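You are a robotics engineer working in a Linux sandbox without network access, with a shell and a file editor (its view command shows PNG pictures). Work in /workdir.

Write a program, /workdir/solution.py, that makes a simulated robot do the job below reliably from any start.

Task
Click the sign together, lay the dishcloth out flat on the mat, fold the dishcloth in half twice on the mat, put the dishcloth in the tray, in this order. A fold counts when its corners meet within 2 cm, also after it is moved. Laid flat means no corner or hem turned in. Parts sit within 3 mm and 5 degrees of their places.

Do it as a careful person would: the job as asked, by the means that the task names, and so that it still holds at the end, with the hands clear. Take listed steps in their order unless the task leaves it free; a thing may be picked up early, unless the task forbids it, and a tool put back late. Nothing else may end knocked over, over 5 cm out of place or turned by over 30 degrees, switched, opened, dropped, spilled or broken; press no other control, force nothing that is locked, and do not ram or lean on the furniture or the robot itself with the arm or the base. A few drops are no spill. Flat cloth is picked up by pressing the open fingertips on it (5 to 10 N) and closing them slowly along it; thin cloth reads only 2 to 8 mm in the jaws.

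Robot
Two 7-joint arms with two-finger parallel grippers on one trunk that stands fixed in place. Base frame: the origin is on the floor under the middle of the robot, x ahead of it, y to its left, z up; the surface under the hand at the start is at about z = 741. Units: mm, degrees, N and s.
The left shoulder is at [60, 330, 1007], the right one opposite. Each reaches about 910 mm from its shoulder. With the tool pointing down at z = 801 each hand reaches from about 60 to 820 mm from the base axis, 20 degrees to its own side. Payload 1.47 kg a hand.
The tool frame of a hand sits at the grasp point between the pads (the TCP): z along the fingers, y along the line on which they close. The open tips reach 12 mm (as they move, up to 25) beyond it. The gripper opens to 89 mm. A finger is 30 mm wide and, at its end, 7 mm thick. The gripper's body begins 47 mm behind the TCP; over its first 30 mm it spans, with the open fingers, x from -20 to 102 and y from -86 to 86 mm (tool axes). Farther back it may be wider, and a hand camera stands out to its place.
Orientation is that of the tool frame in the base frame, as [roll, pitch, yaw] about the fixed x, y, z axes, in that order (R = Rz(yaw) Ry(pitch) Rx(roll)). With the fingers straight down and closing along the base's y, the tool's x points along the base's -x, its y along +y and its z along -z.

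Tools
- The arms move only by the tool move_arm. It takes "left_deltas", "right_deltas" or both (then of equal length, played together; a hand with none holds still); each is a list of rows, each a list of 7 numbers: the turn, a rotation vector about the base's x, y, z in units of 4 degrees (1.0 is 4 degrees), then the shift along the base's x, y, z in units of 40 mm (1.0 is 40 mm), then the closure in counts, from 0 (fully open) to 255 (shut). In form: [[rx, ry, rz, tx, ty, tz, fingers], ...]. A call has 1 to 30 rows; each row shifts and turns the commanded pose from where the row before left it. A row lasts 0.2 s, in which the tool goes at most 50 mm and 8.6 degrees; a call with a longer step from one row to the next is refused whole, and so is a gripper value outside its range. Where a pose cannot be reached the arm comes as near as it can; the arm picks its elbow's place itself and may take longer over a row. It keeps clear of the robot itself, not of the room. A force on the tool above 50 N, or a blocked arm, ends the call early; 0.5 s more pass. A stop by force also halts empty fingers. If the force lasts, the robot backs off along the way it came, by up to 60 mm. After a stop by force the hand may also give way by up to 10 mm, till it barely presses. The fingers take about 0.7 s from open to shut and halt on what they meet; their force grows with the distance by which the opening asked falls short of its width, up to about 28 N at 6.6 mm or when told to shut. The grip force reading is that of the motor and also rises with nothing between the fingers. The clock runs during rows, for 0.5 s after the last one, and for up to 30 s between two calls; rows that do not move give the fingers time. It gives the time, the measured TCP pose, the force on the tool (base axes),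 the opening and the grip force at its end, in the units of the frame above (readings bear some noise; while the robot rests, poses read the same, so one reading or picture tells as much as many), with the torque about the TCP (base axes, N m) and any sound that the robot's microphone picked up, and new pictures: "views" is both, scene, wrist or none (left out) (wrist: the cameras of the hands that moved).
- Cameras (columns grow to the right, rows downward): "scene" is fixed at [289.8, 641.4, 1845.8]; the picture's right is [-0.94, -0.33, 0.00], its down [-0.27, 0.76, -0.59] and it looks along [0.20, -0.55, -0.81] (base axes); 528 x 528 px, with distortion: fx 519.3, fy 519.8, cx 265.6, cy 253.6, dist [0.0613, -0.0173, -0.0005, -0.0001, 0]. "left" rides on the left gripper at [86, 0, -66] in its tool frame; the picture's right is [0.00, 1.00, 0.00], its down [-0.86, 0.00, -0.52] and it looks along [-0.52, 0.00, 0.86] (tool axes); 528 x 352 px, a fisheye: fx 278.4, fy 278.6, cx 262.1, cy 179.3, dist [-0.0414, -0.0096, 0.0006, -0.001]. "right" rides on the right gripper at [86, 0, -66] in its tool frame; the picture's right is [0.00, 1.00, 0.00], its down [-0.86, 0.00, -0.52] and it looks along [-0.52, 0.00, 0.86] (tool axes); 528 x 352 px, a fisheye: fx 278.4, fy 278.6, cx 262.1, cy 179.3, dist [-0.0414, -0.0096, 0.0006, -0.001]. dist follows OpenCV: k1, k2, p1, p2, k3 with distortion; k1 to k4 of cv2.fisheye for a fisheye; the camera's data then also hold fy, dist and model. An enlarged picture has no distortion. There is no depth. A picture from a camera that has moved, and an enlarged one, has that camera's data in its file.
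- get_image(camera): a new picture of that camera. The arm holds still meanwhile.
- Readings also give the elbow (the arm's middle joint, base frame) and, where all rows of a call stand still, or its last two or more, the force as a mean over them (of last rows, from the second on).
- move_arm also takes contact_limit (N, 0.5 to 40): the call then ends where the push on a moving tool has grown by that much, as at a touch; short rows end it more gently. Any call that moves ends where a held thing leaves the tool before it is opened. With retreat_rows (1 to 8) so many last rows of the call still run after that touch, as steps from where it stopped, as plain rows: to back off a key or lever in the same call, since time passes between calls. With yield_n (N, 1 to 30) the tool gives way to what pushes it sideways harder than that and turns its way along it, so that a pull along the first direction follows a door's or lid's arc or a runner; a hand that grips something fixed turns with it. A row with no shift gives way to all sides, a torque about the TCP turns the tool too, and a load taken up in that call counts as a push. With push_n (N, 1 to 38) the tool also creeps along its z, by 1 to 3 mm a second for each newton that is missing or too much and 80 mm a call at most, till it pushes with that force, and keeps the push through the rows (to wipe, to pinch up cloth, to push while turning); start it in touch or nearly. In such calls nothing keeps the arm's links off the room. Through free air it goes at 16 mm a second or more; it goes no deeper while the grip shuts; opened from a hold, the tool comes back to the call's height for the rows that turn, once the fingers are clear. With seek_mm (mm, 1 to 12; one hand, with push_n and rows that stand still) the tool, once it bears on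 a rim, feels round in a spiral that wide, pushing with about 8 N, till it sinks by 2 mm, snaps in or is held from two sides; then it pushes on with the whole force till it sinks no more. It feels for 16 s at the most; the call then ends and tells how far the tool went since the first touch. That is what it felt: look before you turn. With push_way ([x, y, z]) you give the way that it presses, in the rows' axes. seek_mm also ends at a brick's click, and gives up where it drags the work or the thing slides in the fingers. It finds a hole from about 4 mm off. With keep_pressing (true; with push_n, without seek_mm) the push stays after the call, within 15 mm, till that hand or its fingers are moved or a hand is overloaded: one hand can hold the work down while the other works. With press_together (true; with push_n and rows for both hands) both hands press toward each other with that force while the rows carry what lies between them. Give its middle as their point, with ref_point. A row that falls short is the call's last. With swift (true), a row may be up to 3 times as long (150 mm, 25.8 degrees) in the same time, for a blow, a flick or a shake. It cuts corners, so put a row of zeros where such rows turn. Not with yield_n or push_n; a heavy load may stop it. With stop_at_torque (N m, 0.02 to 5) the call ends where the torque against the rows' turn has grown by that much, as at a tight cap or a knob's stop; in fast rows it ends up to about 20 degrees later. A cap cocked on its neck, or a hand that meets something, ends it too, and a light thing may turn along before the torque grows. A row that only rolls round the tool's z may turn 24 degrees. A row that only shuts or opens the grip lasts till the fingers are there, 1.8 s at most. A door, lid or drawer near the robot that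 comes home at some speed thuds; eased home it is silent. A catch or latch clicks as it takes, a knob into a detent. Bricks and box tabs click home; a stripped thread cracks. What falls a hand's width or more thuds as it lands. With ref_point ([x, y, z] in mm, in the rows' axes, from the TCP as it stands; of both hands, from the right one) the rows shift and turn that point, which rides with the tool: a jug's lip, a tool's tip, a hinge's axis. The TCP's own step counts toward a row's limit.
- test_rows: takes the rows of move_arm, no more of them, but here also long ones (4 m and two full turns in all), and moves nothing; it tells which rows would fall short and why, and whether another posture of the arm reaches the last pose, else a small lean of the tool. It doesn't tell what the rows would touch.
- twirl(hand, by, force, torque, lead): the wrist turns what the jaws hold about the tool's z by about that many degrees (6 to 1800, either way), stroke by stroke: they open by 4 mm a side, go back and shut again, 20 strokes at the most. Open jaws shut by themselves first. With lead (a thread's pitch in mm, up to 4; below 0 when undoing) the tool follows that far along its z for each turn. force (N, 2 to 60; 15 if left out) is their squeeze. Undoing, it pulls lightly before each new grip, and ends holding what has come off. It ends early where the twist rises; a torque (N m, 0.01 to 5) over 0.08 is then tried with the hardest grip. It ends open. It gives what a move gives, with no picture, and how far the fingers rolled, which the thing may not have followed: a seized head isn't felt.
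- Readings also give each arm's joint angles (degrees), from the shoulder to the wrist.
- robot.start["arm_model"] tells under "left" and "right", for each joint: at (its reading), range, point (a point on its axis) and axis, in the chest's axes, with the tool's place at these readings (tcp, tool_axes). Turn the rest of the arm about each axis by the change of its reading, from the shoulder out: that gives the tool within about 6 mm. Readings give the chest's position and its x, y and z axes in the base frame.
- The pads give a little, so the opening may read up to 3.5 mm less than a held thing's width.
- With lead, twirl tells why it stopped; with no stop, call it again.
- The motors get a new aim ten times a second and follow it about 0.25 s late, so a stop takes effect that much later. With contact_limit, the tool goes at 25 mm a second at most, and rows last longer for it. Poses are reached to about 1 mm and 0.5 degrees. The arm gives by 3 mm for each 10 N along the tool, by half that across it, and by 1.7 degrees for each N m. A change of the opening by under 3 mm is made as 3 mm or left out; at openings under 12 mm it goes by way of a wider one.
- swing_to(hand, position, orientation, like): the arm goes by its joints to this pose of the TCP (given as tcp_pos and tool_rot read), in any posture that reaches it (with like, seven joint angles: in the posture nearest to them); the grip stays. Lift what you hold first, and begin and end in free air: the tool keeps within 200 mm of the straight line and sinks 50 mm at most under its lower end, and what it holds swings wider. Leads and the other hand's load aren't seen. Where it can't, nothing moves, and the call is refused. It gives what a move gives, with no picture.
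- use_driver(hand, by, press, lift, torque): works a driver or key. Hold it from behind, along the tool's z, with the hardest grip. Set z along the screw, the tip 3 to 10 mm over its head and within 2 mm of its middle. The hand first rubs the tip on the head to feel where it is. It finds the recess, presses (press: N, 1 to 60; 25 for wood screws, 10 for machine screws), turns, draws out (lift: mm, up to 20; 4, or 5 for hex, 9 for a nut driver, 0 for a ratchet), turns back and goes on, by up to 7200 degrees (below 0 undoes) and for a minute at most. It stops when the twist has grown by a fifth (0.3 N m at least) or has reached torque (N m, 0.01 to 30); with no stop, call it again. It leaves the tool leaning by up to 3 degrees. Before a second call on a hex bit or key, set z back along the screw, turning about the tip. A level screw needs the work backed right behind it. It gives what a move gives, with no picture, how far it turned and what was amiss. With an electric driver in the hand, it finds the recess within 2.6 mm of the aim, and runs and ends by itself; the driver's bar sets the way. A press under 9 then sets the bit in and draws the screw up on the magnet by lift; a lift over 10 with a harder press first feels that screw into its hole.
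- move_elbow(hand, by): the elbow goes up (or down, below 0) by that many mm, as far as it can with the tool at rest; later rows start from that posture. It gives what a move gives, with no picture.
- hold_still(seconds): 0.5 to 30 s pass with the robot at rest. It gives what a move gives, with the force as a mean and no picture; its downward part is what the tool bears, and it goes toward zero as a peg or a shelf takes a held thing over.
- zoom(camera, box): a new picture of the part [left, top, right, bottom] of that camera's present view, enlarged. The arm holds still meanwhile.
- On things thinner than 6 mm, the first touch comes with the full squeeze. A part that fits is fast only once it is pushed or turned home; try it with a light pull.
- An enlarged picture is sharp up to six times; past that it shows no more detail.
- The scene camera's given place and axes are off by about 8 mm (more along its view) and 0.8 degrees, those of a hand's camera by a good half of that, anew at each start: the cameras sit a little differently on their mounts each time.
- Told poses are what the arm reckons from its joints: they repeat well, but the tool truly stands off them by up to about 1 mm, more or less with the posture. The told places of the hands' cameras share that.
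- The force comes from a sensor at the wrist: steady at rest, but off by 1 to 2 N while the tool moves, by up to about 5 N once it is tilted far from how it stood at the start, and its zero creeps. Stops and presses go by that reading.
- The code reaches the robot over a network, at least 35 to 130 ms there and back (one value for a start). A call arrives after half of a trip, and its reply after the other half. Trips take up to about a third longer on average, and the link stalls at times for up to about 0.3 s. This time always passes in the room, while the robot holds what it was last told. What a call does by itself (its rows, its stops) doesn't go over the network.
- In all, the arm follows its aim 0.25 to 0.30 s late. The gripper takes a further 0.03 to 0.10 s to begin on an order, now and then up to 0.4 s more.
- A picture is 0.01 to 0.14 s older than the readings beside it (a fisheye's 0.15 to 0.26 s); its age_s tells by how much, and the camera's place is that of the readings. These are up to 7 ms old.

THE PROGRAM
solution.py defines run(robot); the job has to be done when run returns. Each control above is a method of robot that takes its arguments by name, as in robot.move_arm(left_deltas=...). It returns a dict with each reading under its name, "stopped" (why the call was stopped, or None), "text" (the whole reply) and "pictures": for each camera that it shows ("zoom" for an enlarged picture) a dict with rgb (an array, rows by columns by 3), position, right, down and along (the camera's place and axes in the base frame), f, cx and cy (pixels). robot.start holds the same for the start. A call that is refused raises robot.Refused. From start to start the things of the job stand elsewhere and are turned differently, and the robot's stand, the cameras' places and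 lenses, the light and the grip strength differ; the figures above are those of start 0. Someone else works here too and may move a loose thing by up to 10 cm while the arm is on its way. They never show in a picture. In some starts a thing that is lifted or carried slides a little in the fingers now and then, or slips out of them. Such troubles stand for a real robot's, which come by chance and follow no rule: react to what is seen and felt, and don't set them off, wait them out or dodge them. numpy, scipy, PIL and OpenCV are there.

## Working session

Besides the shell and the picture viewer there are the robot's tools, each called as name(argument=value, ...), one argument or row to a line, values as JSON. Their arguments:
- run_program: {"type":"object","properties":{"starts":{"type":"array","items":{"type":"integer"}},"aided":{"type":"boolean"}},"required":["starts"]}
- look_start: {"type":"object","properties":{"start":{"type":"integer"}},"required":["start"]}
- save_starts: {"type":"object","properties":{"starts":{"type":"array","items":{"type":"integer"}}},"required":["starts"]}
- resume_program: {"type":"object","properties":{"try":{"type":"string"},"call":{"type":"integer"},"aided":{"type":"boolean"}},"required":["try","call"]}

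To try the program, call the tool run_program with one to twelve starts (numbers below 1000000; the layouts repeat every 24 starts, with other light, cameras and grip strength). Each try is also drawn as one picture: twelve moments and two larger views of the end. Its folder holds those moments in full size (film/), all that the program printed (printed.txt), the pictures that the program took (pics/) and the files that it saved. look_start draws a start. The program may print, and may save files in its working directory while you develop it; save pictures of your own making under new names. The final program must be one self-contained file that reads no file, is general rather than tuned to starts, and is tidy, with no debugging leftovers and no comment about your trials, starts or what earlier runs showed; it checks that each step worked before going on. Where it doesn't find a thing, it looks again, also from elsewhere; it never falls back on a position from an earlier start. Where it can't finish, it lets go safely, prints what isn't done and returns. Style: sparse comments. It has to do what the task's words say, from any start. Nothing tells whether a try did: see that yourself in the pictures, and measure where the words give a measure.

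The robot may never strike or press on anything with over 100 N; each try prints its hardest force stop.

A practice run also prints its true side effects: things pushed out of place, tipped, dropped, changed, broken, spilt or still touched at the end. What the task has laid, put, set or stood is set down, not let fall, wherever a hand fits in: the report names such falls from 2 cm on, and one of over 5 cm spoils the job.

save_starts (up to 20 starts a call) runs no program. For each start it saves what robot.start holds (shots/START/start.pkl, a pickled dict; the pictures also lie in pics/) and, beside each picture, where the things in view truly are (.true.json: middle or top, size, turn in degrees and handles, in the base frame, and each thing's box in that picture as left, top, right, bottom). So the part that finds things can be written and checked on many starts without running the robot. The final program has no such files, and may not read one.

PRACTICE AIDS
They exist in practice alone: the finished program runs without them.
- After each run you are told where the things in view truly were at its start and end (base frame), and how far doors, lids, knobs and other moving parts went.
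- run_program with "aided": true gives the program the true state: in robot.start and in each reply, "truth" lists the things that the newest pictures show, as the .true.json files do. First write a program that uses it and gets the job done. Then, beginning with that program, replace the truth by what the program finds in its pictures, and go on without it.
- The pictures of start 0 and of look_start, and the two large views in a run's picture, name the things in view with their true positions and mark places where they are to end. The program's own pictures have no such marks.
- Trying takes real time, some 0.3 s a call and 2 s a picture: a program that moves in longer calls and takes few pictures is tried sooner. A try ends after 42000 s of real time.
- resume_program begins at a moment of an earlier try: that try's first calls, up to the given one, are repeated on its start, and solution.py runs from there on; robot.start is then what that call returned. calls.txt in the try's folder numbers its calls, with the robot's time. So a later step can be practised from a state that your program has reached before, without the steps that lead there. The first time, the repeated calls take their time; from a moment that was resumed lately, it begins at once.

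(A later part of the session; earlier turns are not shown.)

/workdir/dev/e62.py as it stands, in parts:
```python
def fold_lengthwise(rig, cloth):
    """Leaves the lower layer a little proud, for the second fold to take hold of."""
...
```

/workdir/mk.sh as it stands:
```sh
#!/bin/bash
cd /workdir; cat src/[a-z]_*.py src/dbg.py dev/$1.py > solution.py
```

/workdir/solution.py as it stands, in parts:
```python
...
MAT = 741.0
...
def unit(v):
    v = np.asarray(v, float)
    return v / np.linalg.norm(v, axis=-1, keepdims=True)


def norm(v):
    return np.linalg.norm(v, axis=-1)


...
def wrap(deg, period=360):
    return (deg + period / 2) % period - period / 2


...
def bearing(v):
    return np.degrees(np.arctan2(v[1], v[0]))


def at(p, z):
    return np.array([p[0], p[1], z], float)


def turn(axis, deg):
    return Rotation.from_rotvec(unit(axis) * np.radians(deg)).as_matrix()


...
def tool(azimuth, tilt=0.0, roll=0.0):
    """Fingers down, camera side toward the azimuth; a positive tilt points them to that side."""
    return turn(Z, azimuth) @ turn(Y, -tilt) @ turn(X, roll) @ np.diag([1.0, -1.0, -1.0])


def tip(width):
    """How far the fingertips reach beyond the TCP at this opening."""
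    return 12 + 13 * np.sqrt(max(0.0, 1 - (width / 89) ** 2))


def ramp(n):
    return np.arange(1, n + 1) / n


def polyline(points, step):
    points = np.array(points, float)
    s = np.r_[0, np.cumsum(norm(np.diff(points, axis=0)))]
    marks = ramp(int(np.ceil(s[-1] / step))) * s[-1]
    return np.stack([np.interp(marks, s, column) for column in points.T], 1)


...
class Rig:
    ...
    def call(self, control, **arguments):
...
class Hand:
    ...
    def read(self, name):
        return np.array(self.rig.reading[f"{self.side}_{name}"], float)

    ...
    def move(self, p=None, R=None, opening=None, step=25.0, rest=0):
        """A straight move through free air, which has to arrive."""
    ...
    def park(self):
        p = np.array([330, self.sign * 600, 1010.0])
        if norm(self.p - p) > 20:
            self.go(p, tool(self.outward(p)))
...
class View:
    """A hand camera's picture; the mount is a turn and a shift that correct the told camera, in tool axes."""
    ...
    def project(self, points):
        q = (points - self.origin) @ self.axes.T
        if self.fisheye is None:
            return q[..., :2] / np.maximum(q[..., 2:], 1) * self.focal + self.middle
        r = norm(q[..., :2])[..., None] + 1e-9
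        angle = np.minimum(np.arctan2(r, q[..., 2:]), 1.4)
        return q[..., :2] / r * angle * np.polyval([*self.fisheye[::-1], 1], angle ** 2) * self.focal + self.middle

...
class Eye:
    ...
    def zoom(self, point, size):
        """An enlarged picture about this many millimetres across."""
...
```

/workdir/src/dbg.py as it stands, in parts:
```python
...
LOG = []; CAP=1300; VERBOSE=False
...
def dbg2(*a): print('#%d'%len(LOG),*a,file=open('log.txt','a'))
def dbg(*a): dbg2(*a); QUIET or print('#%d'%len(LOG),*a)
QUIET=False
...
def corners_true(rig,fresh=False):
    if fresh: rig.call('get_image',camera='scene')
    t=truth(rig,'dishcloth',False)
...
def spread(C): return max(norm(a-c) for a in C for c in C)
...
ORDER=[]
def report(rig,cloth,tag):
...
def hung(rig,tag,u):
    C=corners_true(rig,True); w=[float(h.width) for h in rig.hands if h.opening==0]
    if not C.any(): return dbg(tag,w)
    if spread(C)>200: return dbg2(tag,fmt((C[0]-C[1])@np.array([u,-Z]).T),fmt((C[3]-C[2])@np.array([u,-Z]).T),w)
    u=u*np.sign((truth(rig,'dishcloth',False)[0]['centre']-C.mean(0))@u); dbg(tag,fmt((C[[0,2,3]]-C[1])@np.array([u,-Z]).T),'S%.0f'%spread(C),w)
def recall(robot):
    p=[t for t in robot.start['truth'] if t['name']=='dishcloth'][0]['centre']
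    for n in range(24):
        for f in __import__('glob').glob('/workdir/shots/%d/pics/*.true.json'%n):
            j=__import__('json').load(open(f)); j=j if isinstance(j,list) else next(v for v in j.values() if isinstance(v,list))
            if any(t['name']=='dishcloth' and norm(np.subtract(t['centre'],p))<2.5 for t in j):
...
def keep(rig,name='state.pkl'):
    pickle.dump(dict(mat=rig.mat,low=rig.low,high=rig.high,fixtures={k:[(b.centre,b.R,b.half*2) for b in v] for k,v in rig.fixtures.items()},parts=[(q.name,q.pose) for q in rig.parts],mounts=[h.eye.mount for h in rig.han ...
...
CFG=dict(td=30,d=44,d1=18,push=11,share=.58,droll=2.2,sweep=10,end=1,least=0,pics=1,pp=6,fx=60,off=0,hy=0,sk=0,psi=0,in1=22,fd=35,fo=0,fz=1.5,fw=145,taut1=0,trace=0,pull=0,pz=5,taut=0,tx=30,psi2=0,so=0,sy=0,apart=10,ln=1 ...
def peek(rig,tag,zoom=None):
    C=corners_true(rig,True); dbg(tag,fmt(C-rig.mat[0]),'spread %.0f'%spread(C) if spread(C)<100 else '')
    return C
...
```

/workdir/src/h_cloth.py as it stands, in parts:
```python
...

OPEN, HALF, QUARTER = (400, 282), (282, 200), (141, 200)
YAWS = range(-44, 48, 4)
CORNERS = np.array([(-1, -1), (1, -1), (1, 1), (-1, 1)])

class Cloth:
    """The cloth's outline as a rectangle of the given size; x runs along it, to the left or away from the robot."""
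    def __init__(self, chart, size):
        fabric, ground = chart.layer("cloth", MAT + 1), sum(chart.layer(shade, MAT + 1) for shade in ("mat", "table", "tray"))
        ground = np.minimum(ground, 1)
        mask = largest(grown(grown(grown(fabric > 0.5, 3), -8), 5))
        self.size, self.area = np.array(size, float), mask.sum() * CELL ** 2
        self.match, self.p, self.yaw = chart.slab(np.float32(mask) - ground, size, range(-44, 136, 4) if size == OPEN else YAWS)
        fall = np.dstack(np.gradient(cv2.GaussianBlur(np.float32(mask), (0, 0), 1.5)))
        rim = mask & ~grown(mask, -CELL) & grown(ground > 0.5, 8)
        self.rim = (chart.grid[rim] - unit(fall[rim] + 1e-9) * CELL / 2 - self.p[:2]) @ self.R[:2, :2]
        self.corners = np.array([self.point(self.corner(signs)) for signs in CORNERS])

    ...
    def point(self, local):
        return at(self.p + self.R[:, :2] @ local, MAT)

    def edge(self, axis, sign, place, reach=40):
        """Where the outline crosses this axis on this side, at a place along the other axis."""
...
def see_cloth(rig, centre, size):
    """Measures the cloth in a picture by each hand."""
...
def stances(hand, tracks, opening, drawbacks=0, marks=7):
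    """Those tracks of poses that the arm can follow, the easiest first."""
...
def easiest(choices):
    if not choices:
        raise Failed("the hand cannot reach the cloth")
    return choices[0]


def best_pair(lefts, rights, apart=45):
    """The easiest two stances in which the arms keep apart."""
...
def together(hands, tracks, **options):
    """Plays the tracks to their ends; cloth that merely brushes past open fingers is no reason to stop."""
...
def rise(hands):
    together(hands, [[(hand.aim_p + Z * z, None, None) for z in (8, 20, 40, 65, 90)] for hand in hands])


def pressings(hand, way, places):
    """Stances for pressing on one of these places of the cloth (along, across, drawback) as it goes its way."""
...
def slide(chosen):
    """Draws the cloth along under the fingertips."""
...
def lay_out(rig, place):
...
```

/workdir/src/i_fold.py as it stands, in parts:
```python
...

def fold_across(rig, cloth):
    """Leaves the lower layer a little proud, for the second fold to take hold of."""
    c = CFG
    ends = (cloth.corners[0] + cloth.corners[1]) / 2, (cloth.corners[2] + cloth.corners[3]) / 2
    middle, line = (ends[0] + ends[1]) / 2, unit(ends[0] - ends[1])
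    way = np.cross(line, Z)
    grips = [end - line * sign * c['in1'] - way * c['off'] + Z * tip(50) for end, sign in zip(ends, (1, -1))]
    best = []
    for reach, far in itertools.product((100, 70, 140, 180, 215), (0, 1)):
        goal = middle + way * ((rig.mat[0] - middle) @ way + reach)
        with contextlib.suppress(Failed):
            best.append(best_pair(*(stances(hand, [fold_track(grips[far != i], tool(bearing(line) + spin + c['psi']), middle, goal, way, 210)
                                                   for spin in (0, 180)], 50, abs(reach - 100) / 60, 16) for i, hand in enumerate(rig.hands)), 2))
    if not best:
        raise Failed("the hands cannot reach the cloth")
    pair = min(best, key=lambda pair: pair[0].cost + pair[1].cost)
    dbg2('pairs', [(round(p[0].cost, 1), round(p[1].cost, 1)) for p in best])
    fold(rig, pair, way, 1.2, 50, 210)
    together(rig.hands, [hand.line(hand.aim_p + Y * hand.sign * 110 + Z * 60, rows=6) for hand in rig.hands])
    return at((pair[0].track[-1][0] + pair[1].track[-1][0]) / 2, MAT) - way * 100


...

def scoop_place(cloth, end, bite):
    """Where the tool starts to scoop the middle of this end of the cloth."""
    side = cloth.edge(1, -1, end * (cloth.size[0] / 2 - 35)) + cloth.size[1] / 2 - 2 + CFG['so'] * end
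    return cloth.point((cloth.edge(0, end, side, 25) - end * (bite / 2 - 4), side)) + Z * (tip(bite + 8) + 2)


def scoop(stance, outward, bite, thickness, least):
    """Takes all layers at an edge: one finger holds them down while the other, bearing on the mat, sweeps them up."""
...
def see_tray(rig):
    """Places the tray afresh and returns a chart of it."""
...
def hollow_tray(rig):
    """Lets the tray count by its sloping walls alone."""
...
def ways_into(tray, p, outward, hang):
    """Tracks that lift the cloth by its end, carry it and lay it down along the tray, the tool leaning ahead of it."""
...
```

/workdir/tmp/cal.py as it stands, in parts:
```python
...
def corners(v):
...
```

```bash
cd /workdir; cat src/dbg.py dev/e62.py; cat src/j_main.py; cat dev/cfgs.txt
```

```text
# ======== development only
import pickle, time
np.set_printoptions(precision=2, suppress=True, linewidth=200)
LOG = []; CAP=1300; VERBOSE=False
_call = Rig.call
def _logged(self, control, **a):
    if len(LOG)>CAP: raise Hopeless("call cap")
    r = _call(self, control, **a); LOG.append(r); return r
Rig.call = _logged
def show(h, tag=''):
    r = h.rig.reading; s = h.side
    extra = ' / '.join(l for l in r['text'].split('\n') if l and not l.startswith(('left_', 'right_', 'chest', 'time', 'left joints', 'right joints')))
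    print(tag, '#%d' % len(LOG), 't', r['time'], s[0], r[s + '_tcp_pos'], r[s + '_tool_rot'], 'F', r[s + '_ft_force'], 'T', r[s + '_wrist_torque'], 'w', r[s + '_gripper_width'], 'q', np.round(r[s + '_joint angles']).astype(int).tolist(), extra)
def truth(rig, name, say=True):
    for r in LOG[::-1] + [rig.robot.start]:
        t = [t for t in r.get('truth') or [] if t['name'] == name]
        if t:
            if say: print('  T', name, [(k.get('centre', k.get('top')), k.get('yaw'), k.get('tilt'), k.get('foot_top_z')) for k in t])
            return t
def dzoom(h, P, size):
    p, R = h.p, h.R
    Q = np.array([[0, 1, 0], [-.8567, 0, -.5158], [-.5158, 0, .8567]]) @ (R.T @ (P - p) - [86, 0, -66])
    r = np.hypot(Q[0], Q[1]) + 1e-9; th = np.arctan2(r, Q[2]); d = th * (1 - .0414 * th ** 2)
    u = 278 * d * Q[:2] / r + [264, 176]; hw = min(174, size / 2 / norm(Q) * 278); u = np.clip(u, hw, [528 - hw, 352 - hw])
    return h.rig.call('zoom', camera=h.side, box=[int(u[0] - hw), int(u[1] - hw), int(u[0] + hw), int(u[1] + hw)])['pictures']['zoom']
def dlook(P, yaw, elev, dist):
    R = tool(yaw, 90 - elev + 31)
    return np.array(P) - R @ [-.5158, 0, .8567] * dist - R @ [86, 0, -66], R
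def nextcfg():
    import fcntl; lock=open('/workdir/dev/lock','w'); fcntl.flock(lock,fcntl.LOCK_EX)
    L = open('/workdir/dev/cfgs.txt').read().strip().split('\n'); open('/workdir/dev/cfgs.txt', 'w').write('\n'.join(L[1:]) + '\n'); print('CFG', L[0]); return eval('dict(%s)' % L[0])
def true_part(t):
    cls={'sign foot':Foot,'sign post':Post,'card frame':Frame,'offer card':Card,'header clip':Clip}[t['name']]
    R=turn(Z,t['yaw'])
    if cls is Post and t['tilt']>45: R=R@turn(Y,90)
    if cls is Card: R=R@turn(X,-t['tilt'])
    q=cls(np.zeros(3),R); q.place(np.array(t['centre'],float)-R[:,2]*q.height/2,R)
    if cls in (Foot,Frame) and q.p[2]<745: q.place(at(q.p,TABLE),R)
    return q
def true_scene(rig,T):
    M=np.array(T['mat'][0]['top']); F=at(M+[225,100,0],740)
    rig.parts=[Foot(F,turn(Z,-90))]+[true_part(t) for n in ('sign post','card frame','offer card','header clip') for t in T[n]]
    c=T['offer card'][0]; rig.fixtures['block']=[Box(at(np.array(c['centre'])-heading(c['yaw']+90)*1.5,TABLE+10),turn(Z,c['yaw']),(76,28,20))]
    t=T['show tray'][0]; rig.fixtures['tray']=[Box(at(t['top'],771),turn(Z,t['yaw']),(275,407,63))]
    t=T['leaflet'][0] if 'leaflet' in T else dict(centre=F+[185,30,0],yaw=-90)
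    c=np.array(t['centre'],float); R=turn(Z,t['yaw'])
    rig.fixtures['leaflet']=[Box(at(c,873)+R@[0,s*46,0],R@turn(X,s*19),(420,10,282)) for s in (1,-1)]
    return M
_measure=measure; SHOTS=[]; KEEP=False; MUTE=None
def measure(rig,part,views,*a,**k):
    p0,R0=part.centre,part.R; before=part.pose; s=_measure(rig,part,views,*a,**k)
    if KEEP: pickle.dump(dict(name=part.name,before=before,after=part.pose,held=bool(part.holder),a=a,k=k,screens=[(b.centre,b.R,b.half*2) for b in screens(rig,part)],views=[({**v.picture,'rgb':cv2.imencode('.png',v.picture['rgb'])[1]},v.p,v.R,v.width,v.mount) for v in views]),open('m%03d.pkl'%len(SHOTS),'wb'))
    if MUTE is not None: MUTE.append(s)
    else: (dbg if s<.62 or norm(part.centre-p0)>3.5 else dbg2)('  meas m%d'%len(SHOTS),part.name,'sup %.2f'%s,part.centre.round(1),'d',(part.centre-p0).round(1),turn_between(R0,part.R).round(1))
    for v in views:
        im=(255*(v.rgb/255)**.7).astype(np.uint8); pts=np.vstack([outline(v,placed(m.look()[0],*m.pose),screens(rig,m),2)[0] for m in rig.parts if m.stands_on(part)])
        for u in v.project(pts): cv2.circle(im,tuple((u*8).round().astype(int).tolist()),11,(0,255,0),-1,shift=3)
        cv2.putText(im,'%d %s %.2f'%(len(LOG),part.name,s),(5,30),0,1,(255,0,255),2); cv2.imwrite('m%03d.jpg'%len(SHOTS),im[...,::-1]); SHOTS.append(0)
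    return s
def all_truth(rig):
    T={}
    for r in [rig.robot.start]+LOG:
        for t in r.get('truth') or []: T.setdefault(t['name'],{})[tuple(np.round(np.array(t.get('centre',t.get('top')))/30)) if 'post' in t['name'] else 0]=t
    return {k:list(v.values()) for k,v in T.items()}

def dbg2(*a): print('#%d'%len(LOG),*a,file=open('log.txt','a'))
def dbg(*a): dbg2(*a); QUIET or print('#%d'%len(LOG),*a)
QUIET=False
_rec=recognise
def recognise(rig,part,eye):
    global MUTE
    MUTE=[]; ok=_rec(rig,part,eye); (dbg2 if ok else dbg)(' rec m%d'%len(SHOTS),part.name,ok,np.round(MUTE,2),part.centre.round()); MUTE=None
    return ok
def corners_true(rig,fresh=False):
    if fresh: rig.call('get_image',camera='scene')
    t=truth(rig,'dishcloth',False)
    return np.array(t[0]['own_corners'])[ORDER or [0,1,2,3]] if t else np.zeros((4,3))
def spread(C): return max(norm(a-c) for a in C for c in C)
def fmt(a): return str(np.round(a).astype(int).tolist()).replace(' ','')
ORDER=[]
def report(rig,cloth,tag):
    C=corners_true(rig,True); M=rig.mat[0]; head='%s m%.2f a%.2f yaw %.0f'%(tag,cloth.match,cloth.area/cloth.size.prod(),cloth.yaw)
    if not C.any(): return dbg(head)
    dbg2(tag,fmt(C-M))
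    if tag in ('open','cover'):
        C0=np.array(truth(rig,'dishcloth',False)[0]['own_corners']); ORDER[:]=[int(((C0-C0.mean(0))@d).argmax()) for d in ((1,1,0),(1,-1,0),(-1,-1,0),(-1,1,0))]
        err=max(min(norm(c[:2]-k[:2]) for k in cloth.corners) for c in C)
        return dbg(head,'at',fmt((cloth.p-M)[:2]),'warp %.0f err %.0f'%(cloth.warp,err))
    if tag=='strip': return dbg(head,'top-bottom',fmt((C[0]-C[1])@cloth.R[:,:2]),fmt((C[3]-C[2])@cloth.R[:,:2]))
    out=cloth.R[:,0]*np.sign((C.mean(0)-cloth.p)@cloth.R[:,0]); side=cloth.R[:,1]*np.sign((C.mean(0)-cloth.p)@cloth.R[:,1])
    dbg(head,fmt((C[[0,2,3]]-C[1])@np.array([-side,out]).T),'SPREAD %.0f'%spread(C))
def hung(rig,tag,u):
    C=corners_true(rig,True); w=[float(h.width) for h in rig.hands if h.opening==0]
    if not C.any(): return dbg(tag,w)
    if spread(C)>200: return dbg2(tag,fmt((C[0]-C[1])@np.array([u,-Z]).T),fmt((C[3]-C[2])@np.array([u,-Z]).T),w)
    u=u*np.sign((truth(rig,'dishcloth',False)[0]['centre']-C.mean(0))@u); dbg(tag,fmt((C[[0,2,3]]-C[1])@np.array([u,-Z]).T),'S%.0f'%spread(C),w)
def recall(robot):
    p=[t for t in robot.start['truth'] if t['name']=='dishcloth'][0]['centre']
    for n in range(24):
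        for f in __import__('glob').glob('/workdir/shots/%d/pics/*.true.json'%n):
            j=__import__('json').load(open(f)); j=j if isinstance(j,list) else next(v for v in j.values() if isinstance(v,list))
            if any(t['name']=='dishcloth' and norm(np.subtract(t['centre'],p))<2.5 for t in j):
                rig=restore(robot,sorted(__import__('glob').glob('/workdir/states/%d.pkl'%(72+n)))[0]); fake_sign(rig); rig.layout=72+n; return rig
def keep(rig,name='state.pkl'):
    pickle.dump(dict(mat=rig.mat,low=rig.low,high=rig.high,fixtures={k:[(b.centre,b.R,b.half*2) for b in v] for k,v in rig.fixtures.items()},parts=[(q.name,q.pose) for q in rig.parts],mounts=[h.eye.mount for h in rig.hands]),open(name,'wb'))
def restore(robot,path):
    st=pickle.load(open(path,'rb')); rig=Rig(robot); rig.mat,rig.low,rig.high=st['mat'],st['low'],st['high']
    rig.fixtures={k:[Box(*b) for b in v] for k,v in st['fixtures'].items()}
    rig.parts=[{'foot':Foot,'post':Post,'frame':Frame,'card':Card,'clip':Clip}[n](*pose) for n,pose in st['parts']]
    for h,m in zip(rig.hands,st['mounts']): h.eye.mount,h.eye.calibrated=m,True
    return rig
def fake_sign(rig):
    f=rig.all(Foot)[0]; rig.fixtures['sign']=[Box(f.p+Z*85,f.R,(96,22,170))]
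CFG=dict(td=30,d=44,d1=18,push=11,share=.58,droll=2.2,sweep=10,end=1,least=0,pics=1,pp=6,fx=60,off=0,hy=0,sk=0,psi=0,in1=22,fd=35,fo=0,fz=1.5,fw=145,taut1=0,trace=0,pull=0,pz=5,taut=0,tx=30,psi2=0,so=0,sy=0,apart=10,ln=12,lf=12,inn=3,inf=8,o2=50,least2=0)
def peek(rig,tag,zoom=None):
    C=corners_true(rig,True); dbg(tag,fmt(C-rig.mat[0]),'spread %.0f'%spread(C) if spread(C)<100 else '')
    return C
def shot(rig,tag):
    if not CFG['pics']: return
    peek(rig,tag); pic=LOG[-1]['pictures']['scene']; v=View(pic,Z,np.eye(3),0); u=v.project(at(rig.mat[0],800)); u=np.clip(u,110,418)
    rig.call('zoom',camera='scene',box=[int(k) for k in (*(u-110),*(u+110))])
def trace(rig,tag,way,second):
    if second or not CFG['trace']: return
    C=corners_true(rig,True); a,b=rig.left.p,rig.right.p; u=unit(at(a-b,0)); d=(C-(a+b)/2)@u
    dbg2(tag,'hem %.1f'%d.mean(),fmt(d)); CFG.setdefault('hems',[]).append(round(d.mean(),1))
def fold_lengthwise(rig, cloth):
    """Leaves the lower layer a little proud, for the second fold to take hold of."""
    ends = (cloth.corners[1] + cloth.corners[2]) / 2, (cloth.corners[0] + cloth.corners[3]) / 2
    middle, along = (ends[0] + ends[1]) / 2, unit(ends[0] - ends[1])
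    away = np.cross(along, Z)
    goal = middle + away * ((rig.mat[0] - middle) @ away + CFG['fx'])
    choices = []
    for hand, end in zip(rig.hands, ends):
        p = end - along * hand.sign * CFG['in1'] - away * CFG['off'] + Z * tip(50)
        choices.append(stances(hand, [fold_track(p, tool(bearing(along) + spin + CFG['psi']), middle, goal, turn(Z, CFG['slant']) @ away, 151) for spin in (0, 180)], 50))
    fold(rig, best_pair(*choices), away, 1.2, 50, 151)


def fold_across_A(rig, strip):
    """One hand takes the crease, the other the lower layer's margin, which carries the upper layer with it."""
    c = CFG
    local = (strip.corners - strip.p) @ strip.R
    mids = {1: local[2:, 0].mean(), -1: local[:2, 0].mean()}; half = local[:, 0].mean()
    grips = []
    for side, lean, inset, skew in ((1, c['ln'], c['inn'], 0), (-1, c['lf'], c['inf'], c['sk'])):
        R = tool(bearing(strip.R[:, 1] * side) + c['psi2'], -lean)
        grips.append((strip.point(((half + (mids[side] - half) * c['bi']) - skew, strip.edge(1, side, half) - side * inset)) - R @ (15, 0, tip(c['o2'])), R))
    middle = strip.point((half, 0))
    for twist, (sense, reach), near in itertools.product((0, 15, 25), ((-1, 100), (-1, 60), (-1, 130), (-1, 25), (-1, 155)), (1, 0)):
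        way = turn(Z, twist * (2 * near - 1)) @ strip.R[:, 0] * sense
        goal = at((middle[0], rig.mat[0][1]), MAT) + way * reach
        with contextlib.suppress(Failed):
            pair = best_pair(*(stances(hand, [fold_track(*grips[near != i], middle, goal, way, 210, twist * (2 * near - 1))], c['o2'], marks=16)
                               for i, hand in enumerate(rig.hands)), c['apart'])
            break
    else:
        raise Failed("the hands cannot reach the cloth")
    dbg2('way', twist, reach, sense, near, 'grips', [fmt(p + R @ (15, 0, tip(c['o2'])) - rig.mat[0]) for p, R in grips])
    fold(rig, pair, way, c['least2'], c['o2'], 210, rig.hands[1 - near])
    together(rig.hands, [hand.line(hand.aim_p + Y * hand.sign * 110 + Z * 60, rows=6) for hand in rig.hands])
    return goal - way * 100




def run(robot):
    global QUIET,CAP,HALF,QUARTER,YAWS; QUIET=True; c=CFG
    rig=recall(robot); keep(rig); line=[l for l in open('/workdir/dev/cfgs.txt') if l.startswith('%d '%rig.layout)][0][3:].strip(); print('CFG',line)
    c.update(end=-1,psi=8,sk=0,bi=0,tx=14,slant=0); HALF,QUARTER=(400,141),(200,141); YAWS=range(-44,136,4)
    c.update(eval('dict(%s)'%line))
    try:
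        cloth=lay_out(rig,rig.mat[0]+Y*350); dbg('flat')
        ORDER[:]=[]; fold_lengthwise(rig,cloth); place=rig.mat[0]
        dbg('folded')
        half=see_cloth(rig,place,HALF); report(rig,half,'strip')
        place=fold_across_A(rig,half); QUIET=False
        q=see_cloth(rig,place,QUARTER); report(rig,q,'quarter'); rig.right.eye.zoom(q.p,300)
        if spread(corners_true(rig))>70: return
        square_stack(rig,q,-Y,MAT,rig.hands)
        if c['td']: rig.right.park(); see_tray(rig)
        q=see_cloth(rig,place,QUARTER); report(rig,q,'quarter'); rig.right.eye.zoom(q.p,300)
        if c['td']:
            ahead=put_away(rig,q,c['td'])
            laid=Cloth(see_tray(rig),QUARTER); report(rig,laid,'tray'); rig.right.eye.zoom(laid.p,300)
            with hollow_tray(rig): square_stack(rig,laid,ahead,744,[rig.right])
            laid=Cloth(see_tray(rig),QUARTER); report(rig,laid,'tray'); rig.right.eye.zoom(laid.p,300)
    except (Failed,Hopeless) as why: print('FAILED',why); peek(rig,'end')


# ---------------------------------------------------------------- the job

def persist(rig, step):
    """Runs a step, which begins by looking, until it has worked."""
    for attempt in range(3):
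        try:
            return step(rig, attempt)
        except Failed as why:
            print(f"Trying again: {why}.")
            back_off(rig)
    raise Hopeless("it failed three times")


def first_fold(rig, attempt):
    fold_lengthwise(rig, lay_out(rig, rig.mat[0] + Y * (0 if attempt else 350)))


def second_fold(rig, attempt):
    strip = see_cloth(rig, rig.mat[0] + X * 35, HALF)
    report(rig, strip, 'strip')
    if not strip.is_neat():
        raise Failed("the first fold is not neat")
    fold_across(rig, strip, CFG['d'] + 4 * attempt)


def into_tray(rig, attempt):
    see_tray(rig)
    quarter = see_cloth(rig, rig.mat[0] + X * 35, QUARTER)
    report(rig, quarter, 'quarter'); rig.right.eye.zoom(quarter.p, 260)
    if not quarter.is_neat():
        raise Failed("the second fold is not neat")
    put_away(rig, quarter, CFG['td'] + 3 * attempt)
    laid = Cloth(see_tray(rig), QUARTER)
    report(rig, laid, 'tray'); rig.right.eye.zoom(laid.p, 300)
73 fd=30,fw=145,pics=2
74 fd=30,fw=130,pics=2
78 fd=55,fo=60,fw=145,pics=2
82 fd=55,fo=60,fw=130,pics=2
80 fd=60,fw=135,pics=2
77 fd=30,fw=135,fz=4,pics=2
```

```bash
cd /workdir; sed -n '/^def unshear/,$p' dev/e61.py; python3 - <<'E'
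import json,glob
f=sorted(glob.glob('shots/0/pics/*.true.json'))[0]; j=json.load(open(f)); j=j if isinstance(j,list) else next(v for v in j.values() if isinstance(v,list))
print([t for t in j if t['name'] in('dishcloth','show tray','mat')])
E
ls runs states
```

```text
def unshear(rig,strip,d):
    choices=[]; diag=unit(strip.corners[2]-strip.corners[0])
    for hand,i in zip(rig.hands,(2,0)):
        begin=strip.corners[i]-strip.R[:,:2]@(CORNERS[i]*36)
        choices.append(pressings(hand,np.linspace(at(begin,90),at(begin+diag*hand.sign*d,90),8),[(0,0,0)]))
    slide(best_pair(*choices))
def run(robot):
    global QUIET,CAP,HALF,QUARTER,YAWS; QUIET=True; c=CFG
    rig=recall(robot); keep(rig); line=[l for l in open('/workdir/dev/cfgs.txt') if l.startswith('%d '%rig.layout)][0][3:].strip(); print('CFG',line)
    A='A=1' in line
    if A: c.update(end=-1,psi=8,sk=0,tx=14,slant=0,dp=0,trace=1); HALF,QUARTER=(400,141),(200,141); YAWS=range(-44,136,4)
    c.update(eval('dict(%s)'%line))
    try:
        cloth=lay_out(rig,rig.mat[0]+Y*350); dbg('flat')
        if A: ORDER[:]=[]; fold_lengthwise(rig,cloth); place=rig.mat[0]
        else: place=fold_across(rig,cloth)
        dbg('folded'); QUIET=False
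        half=see_cloth(rig,place,HALF); report(rig,half,'strip'); rig.right.eye.zoom(half.p,440)
        dbg('hems',np.array(c.get('hems')),'lean',lean_of(half))
        if c.get('dp'):
            unshear(rig,half,c['dp']); half=see_cloth(rig,place,HALF); report(rig,half,'strip'); rig.right.eye.zoom(half.p,440)
        place=(fold_across_A if A else fold_again)(rig,half)
        if c['td']: see_tray(rig)
        q=see_cloth(rig,place,QUARTER); report(rig,q,'quarter'); rig.right.eye.zoom(q.p,300)
        if c['td'] and spread(corners_true(rig))<70:
            put_away(rig,q,c['td'])
            laid=Cloth(see_tray(rig),QUARTER); report(rig,laid,'tray'); rig.right.eye.zoom(laid.p,300)
    except (Failed,Hopeless) as why: print('FAILED',why); peek(rig,'end')
[{'name': 'dishcloth', 'centre': [458.0, 253.0, 739.0], 'corners': [[691.0, 315.0, 741.0], [316.0, 462.0, 741.0], [277.0, 180.0, 719.0], [592.0, 52.0, 742.0]], 'top_z': 744.0, 'own_corners': [[316.0, 462.0, 741.0], [273.0, 199.0, 674.0], [592.0, 52.0, 742.0], [691.0, 315.0, 741.0]], 'lies_open': 1.0, 'box': [-19, -9, 117, 225]}, {'name': 'mat', 'top': [490.0, -100.0, 741.0], 'size': [460.0, 330.0], 'yaw': -90.0}, {'name': 'show tray', 'top': [545.0, -543.0, 744.0], 'size': [177.0, 264.0], 'yaw': -80.0}]
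runs:
003_start3
004_start3
005_start3
006_start0
006_start12
007_start12
007_start19
007_start20
007_start7
008_start12
009_start12
010_start12
011_start12
012_start12
013_start12
014_start12
015_start12
016_start12
017_start12
018_start12
019_start12
020_start12
021_start12
022_start12
023_start12
024_start12
025_start12
026_start12
027_start12
028_start12
029_start12
030_start12
031_start12
032_start12
033_start12
034_start12
035_start12
036_start12
037_start12
038_start12
039_start7
040_start7
041_start7
042_start7
043_start7
044_start24
044_start25
044_start26
044_start27
044_start28
044_start29
044_start30
044_start31
044_start32
044_start33
044_start34
044_start35
045_start36
045_start37
045_start38
045_start39
045_start40
045_start41
045_start42
045_start43
045_start44
045_start45
045_start46
045_start47
046_start48
046_start51
046_start53
046_start55
046_start58
046_start61
046_start65
046_start68
047_start103
047_start127
047_start151
047_start79
048_start79
049_start79
050_start79
051_start79
052_start79
053_start79
054_start103
055_start103
056_start103
057_start103
058_start103
059_start25
059_start26
059_start37
059_start38
060_start25
060_start26
060_start28
060_start30
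060_start32
060_start33
060_start35
060_start48
060_start51
060_start53
060_start55
060_start58
061_start30
061_start36
061_start38
061_start39
061_start40
061_start42
061_start43
061_start45
061_start46
061_start61
061_start65
061_start68
062_start48
062_start49
062_start52
062_start54
062_start56
062_start57
063_start48
063_start49
063_start54
063_start57
064_start28
064_start33
064_start35
064_start45
065_start28
065_start33
065_start35
065_start39
065_start42
065_start45
066_start28
066_start33
066_start35
066_start42
067_start28
068_start28
069_start28
070_start28
071_start33
072_start33
073_start33
074_start28
075_start28
076_start28
077_start28
078_start28
079_start28
080_start33
081_start33
082_start33
083_start33
084_start35
085_start28
086_start33
087_start33
088_start33
089_start33
090_start33
091_start33
092_start33
093_start33
094_start33
095_start33
096_start35
097_start28
098_start33
099_start28
100_start33
101_start72
101_start73
101_start74
101_start75
101_start76
101_start77
101_start78
101_start79
101_start80
101_start81
101_start82
101_start83
102_start75
103_start104
103_start106
103_start96
103_start99
104_start106
105_start106
106_start73
106_start75
106_start77
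106_start78
106_start79
106_start82
107_start73
107_start75
107_start76
107_start77
107_start78
107_start79
107_start82
107_start83
108_start82
109_start82
110_start82
111_start73
111_start75
111_start76
111_start77
111_start78
111_start79
111_start82
111_start83
112_start72
112_start73
112_start74
112_start75
112_start76
112_start77
112_start78
112_start79
112_start80
112_start82
112_start83
113_start72
113_start75
113_start77
113_start78
113_start79
113_start80
113_start81
113_start82
114_start72
114_start73
114_start74
114_start75
114_start77
114_start78
114_start79
114_start80
114_start82
115_start72
115_start73
115_start74
115_start75
115_start77
115_start78
115_start80
115_start82
116_start73
116_start74
116_start77
116_start78
116_start79
116_start80
116_start82
117_start73
117_start74
117_start77
117_start78
117_start80
117_start82

states:
72.pkl
73.pkl
74.pkl
75.pkl
76.pkl
77.pkl
78.pkl
79.pkl
80.pkl
81.pkl
82.pkl
83.pkl
```

```bash
cd /workdir; cp src/i_fold.py dev/old_fold_B.py
python3 - <<'E'
import re
s=open('src/i_fold.py').read(); e=open('dev/e62.py').read()
a=s.index('def fold_across(rig'); b=s.index('def scoop_place')
A=e[:e.index('def run(robot)')].strip().replace('fold_across_A','fold_across')
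s=s[:a]+A+'\n\n\n'+s[b:]
open('src/i_fold.py','w').write(s)
h=open('src/h_cloth.py').read()
h=h.replace("OPEN, HALF, QUARTER = (400, 282), (282, 200), (141, 200)\nYAWS = range(-44, 48, 4)\n","OPEN, HALF, QUARTER = (400, 282), (400, 141), (200, 141)\n").replace("range(-44, 136, 4) if size == OPEN else YAWS","range(-44, 136, 4)")
open('src/h_cloth.py','w').write(h)
d=open('src/dbg.py').read()
d=d.replace("end=1,least","end=-1,bi=0,slant=0,dp=0,least").replace("psi=0,in1","psi=8,in1").replace("tx=30","tx=14")
open('src/dbg.py','w').write(d)
E
cat > dev/e63.py <<'E'
def unshear(rig,strip,d):
    choices=[]; diag=unit(strip.corners[2]-strip.corners[0])
    for hand,i in zip(rig.hands,(2,0)):
        begin=strip.corners[i]-strip.R[:,:2]@(CORNERS[i]*36)
        choices.append(pressings(hand,np.linspace(at(begin,90),at(begin+diag*hand.sign*d,90),8),[(0,0,0)]))
    slide(best_pair(*choices))

def release(hand, leaving):
    up = hand.aim_R[:, 1] * np.sign(hand.aim_R[2, 1])
    together([hand], [[(hand.aim_p + up * (w - 6) / 2, None, w) for w in (14, 22, 34, 34)] + leaving])
    rise([hand])

def put_side(rig, quarter, bite):
    hand, outward = rig.right, -quarter.R[:, 1]
    p = quarter.point((CFG['so'], quarter.edge(1, -1, CFG['so'], 25) + bite / 2 - 4)) + Z * (tip(bite + 8) + 2)
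    with hollow_tray(rig) as tray:
        tracks, drawbacks = zip(*ways_into(tray, p - outward * (bite / 2 + 7) + Z * 30, outward, 141 + 15 - bite))
        stance = easiest(stances(hand, [[(p, track[0][1]), *track] for track in tracks], 34, np.array(drawbacks), 24))
    scoop(stance, outward, bite, 4.0, 0)
    rows = [(p, R, None) for p, R in stance.track[2:]]
    together([hand], [rows[:12] + [(None, None, None)] * 2]); hung(rig, 'lift', hand.R[:, 1]); rig.call('zoom',camera='scene',box=scene_box(rig,hand.p-Z*80,70))
    together([hand], [rows[12:-8]])
    release(hand, rows[-8:])
    hand.move(at(tray.centre, 960), tool(bearing(hand.aim_R[:, 0] + hand.aim_R[:, 2] * 1e-6)))

def scene_box(rig,P,hw):
    pic=[r for r in LOG if 'scene' in (r.get('pictures') or {})][-1]['pictures']['scene']; u=np.clip(View(pic,Z,np.eye(3),0).project(P),hw,528-hw)
    return [int(k) for k in (*(u-hw),*(u+hw))]

def ways_over(tray, p, outward):
    across = tray.R[:, 0] if abs(tray.R[1, 0]) > abs(tray.R[1, 1]) else tray.R[:, 1]
    goal = tray.centre + np.cross(across, Z) * np.clip((p - tray.centre) @ np.cross(across, Z), -45, 45)
    ahead = unit(at(goal - p, 0)); length = norm(at(goal - p, 0)); slant = abs(ahead @ across); rim = length - 137 / slant
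    way = polyline([(0, 30), (max(5, rim - 130), 35), (max(10, rim - 50), 100), (rim + 20, 92), (rim + 110, 45), (length + CFG['dx'], 24)], CFG['ds'])
    for spin, lean in itertools.product((90, -90), (36, 28, 20, 12)):
        R, axis, twist = tool(bearing(outward) + spin), np.cross(Z, ahead), wrap(bearing(ahead) - bearing(outward))
        track = []
        for i, (s, z) in enumerate(way):
            t = min(1, (i + 1) / 10); now = turn(axis, lean * t) @ turn(Z, twist * t) @ R
            track.append((at(p, MAT) + ahead * s + Z * z - now[:, 2] * tip(0), now))
        parted = track[-1][0] + turn(axis, lean) @ -ahead * 14
        leaving = [(parted + ahead * 35 * t + Z * 60 * t * t, now) for t in ramp(8)]
        yield [(p, R), *track, *leaving], (45 - lean) / 3

def put_drag(rig, quarter, bite):
    hand, outward = rig.right, -quarter.R[:, 0]
    p = scoop_place(quarter, -1, bite)
    with hollow_tray(rig) as tray:
        tracks, drawbacks = zip(*ways_over(tray, p - outward * (bite / 2 + 7) + Z * 30, outward))
        stance = easiest(stances(hand, [[(p, track[0][1]), *track] for track in tracks], 34, np.array(drawbacks), 24))
    dbg2('way', stance.cost.round(1), stance.track[-1][1][:, 2])
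    scoop(stance, outward, bite, 4.0, 0)
    rows = [(p, R, None) for p, R in stance.track[2:]]; n = len(rows) - 8
    together([hand], [rows[:n * 2 // 5]]); dbg('a', spread(corners_true(rig, True)).round())
    together([hand], [rows[n * 2 // 5:n * 7 // 10]]); dbg('b', spread(corners_true(rig, True)).round(), float(hand.width)); rig.call('zoom',camera='scene',box=scene_box(rig,hand.p-Z*40+Y*60,60))
    together([hand], [rows[n * 7 // 10:n]]); dbg('c', spread(corners_true(rig, True)).round())
    release(hand, rows[-8:])
    hand.move(at(tray.centre, 960), tool(bearing(hand.aim_R[:, 0] + hand.aim_R[:, 2] * 1e-6)))

def run(robot):
    global QUIET,CAP; QUIET=True; c=CFG
    rig=recall(robot); keep(rig); line=[l for l in open('/workdir/dev/cfgs.txt') if l.startswith('%d '%rig.layout)][0][3:].strip(); print('CFG',line)
    c.update(dx=55,ds=10,how='hang'); c.update(eval('dict(%s)'%line))
    try:
        cloth=lay_out(rig,rig.mat[0]+Y*350); dbg('flat')
        ORDER[:]=[]; fold_lengthwise(rig,cloth); place=rig.mat[0]
        dbg('folded')
        half=see_cloth(rig,place,HALF); report(rig,half,'strip')
        if c['dp']:
            unshear(rig,half,c['dp']); half=see_cloth(rig,place,HALF); report(rig,half,'strip')
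        place=fold_across(rig,half); QUIET=False
        rig.right.park(); see_tray(rig)
        q=see_cloth(rig,place,QUARTER); report(rig,q,'quarter'); rig.right.eye.zoom(q.p,300)
        if spread(corners_true(rig))>70: return
        dict(hang=put_away,side=put_side,drag=put_drag)[c['how']](rig,q,c['td'])
        laid=Cloth(see_tray(rig),QUARTER); report(rig,laid,'tray'); rig.right.eye.zoom(laid.p,300)
    except (Failed,Hopeless) as why: print('FAILED',why); peek(rig,'end')
E
cat > dev/cfgs.txt <<'E'
72 how='side',dp=18
73 how='side',dp=18,so=15,td=36
74 how='drag',dp=18
75 how='drag',dp=22
77 how='side',dp=22
78 how='drag',dp=18
79 how='drag',dp=26
80 how='drag',dp=22
82 how='side',dp=26,td=36
E
./mk.sh e63; python3 -c "import ast;ast.parse(open('solution.py').read())"; grep -n "def find_tray" -A22 src/e_chart.py
```

```text
165:def find_tray(rig, chart):
166-    evidence = chart.layer("tray", 803) - chart.layer("table", 803) - chart.layer("mat", 803)
167-    sure, p, yaw = chart.slab(evidence, (406, 274), range(-90, 90, 4))
168-    if sure < 0.35:
169-        raise Failed("the tray is not in sight")
170-    rig.fixtures["tray"] = [Box(p + Z * 32, turn(Z, yaw), (412, 280, 64))]
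171-
172-
173-def mask_known(rig, chart, sought=None):
174-    """Covers all that is known in the pictures and returns the cells in which a part could be."""
175-    lettering = Box(rig.mat[0] - heading(rig.mat[1]) * 141, turn(Z, rig.mat[1]), (16, 120, 1))
176-    for view, free in zip(chart.views, chart.free):
177-        ground = view.onto(np.indices(view.size).T, TABLE)[..., :2]
178-        free &= ((ground > rig.low + 10) & (ground < rig.high - 10)).all(-1)
179-    for box in itertools.chain([lettering], *(boxes for name, boxes in rig.fixtures.items()
180-                                              if name != "block" or type(sought) is not Card)):
181-        chart.cover([box.lattice()], 4)
182-    for part in rig.parts:
183-        if not part.stands_on(sought):
184-            chart.cover(part.pieces(), 2)
185-    allowed = ((chart.grid > rig.low + 25) & (chart.grid < rig.high - 25)).all(-1)
186-    return allowed & (rig.fixtures["leaflet"][0].distance(np.dstack([chart.grid, np.full(allowed.shape, TABLE)])) > 4)
187-
```

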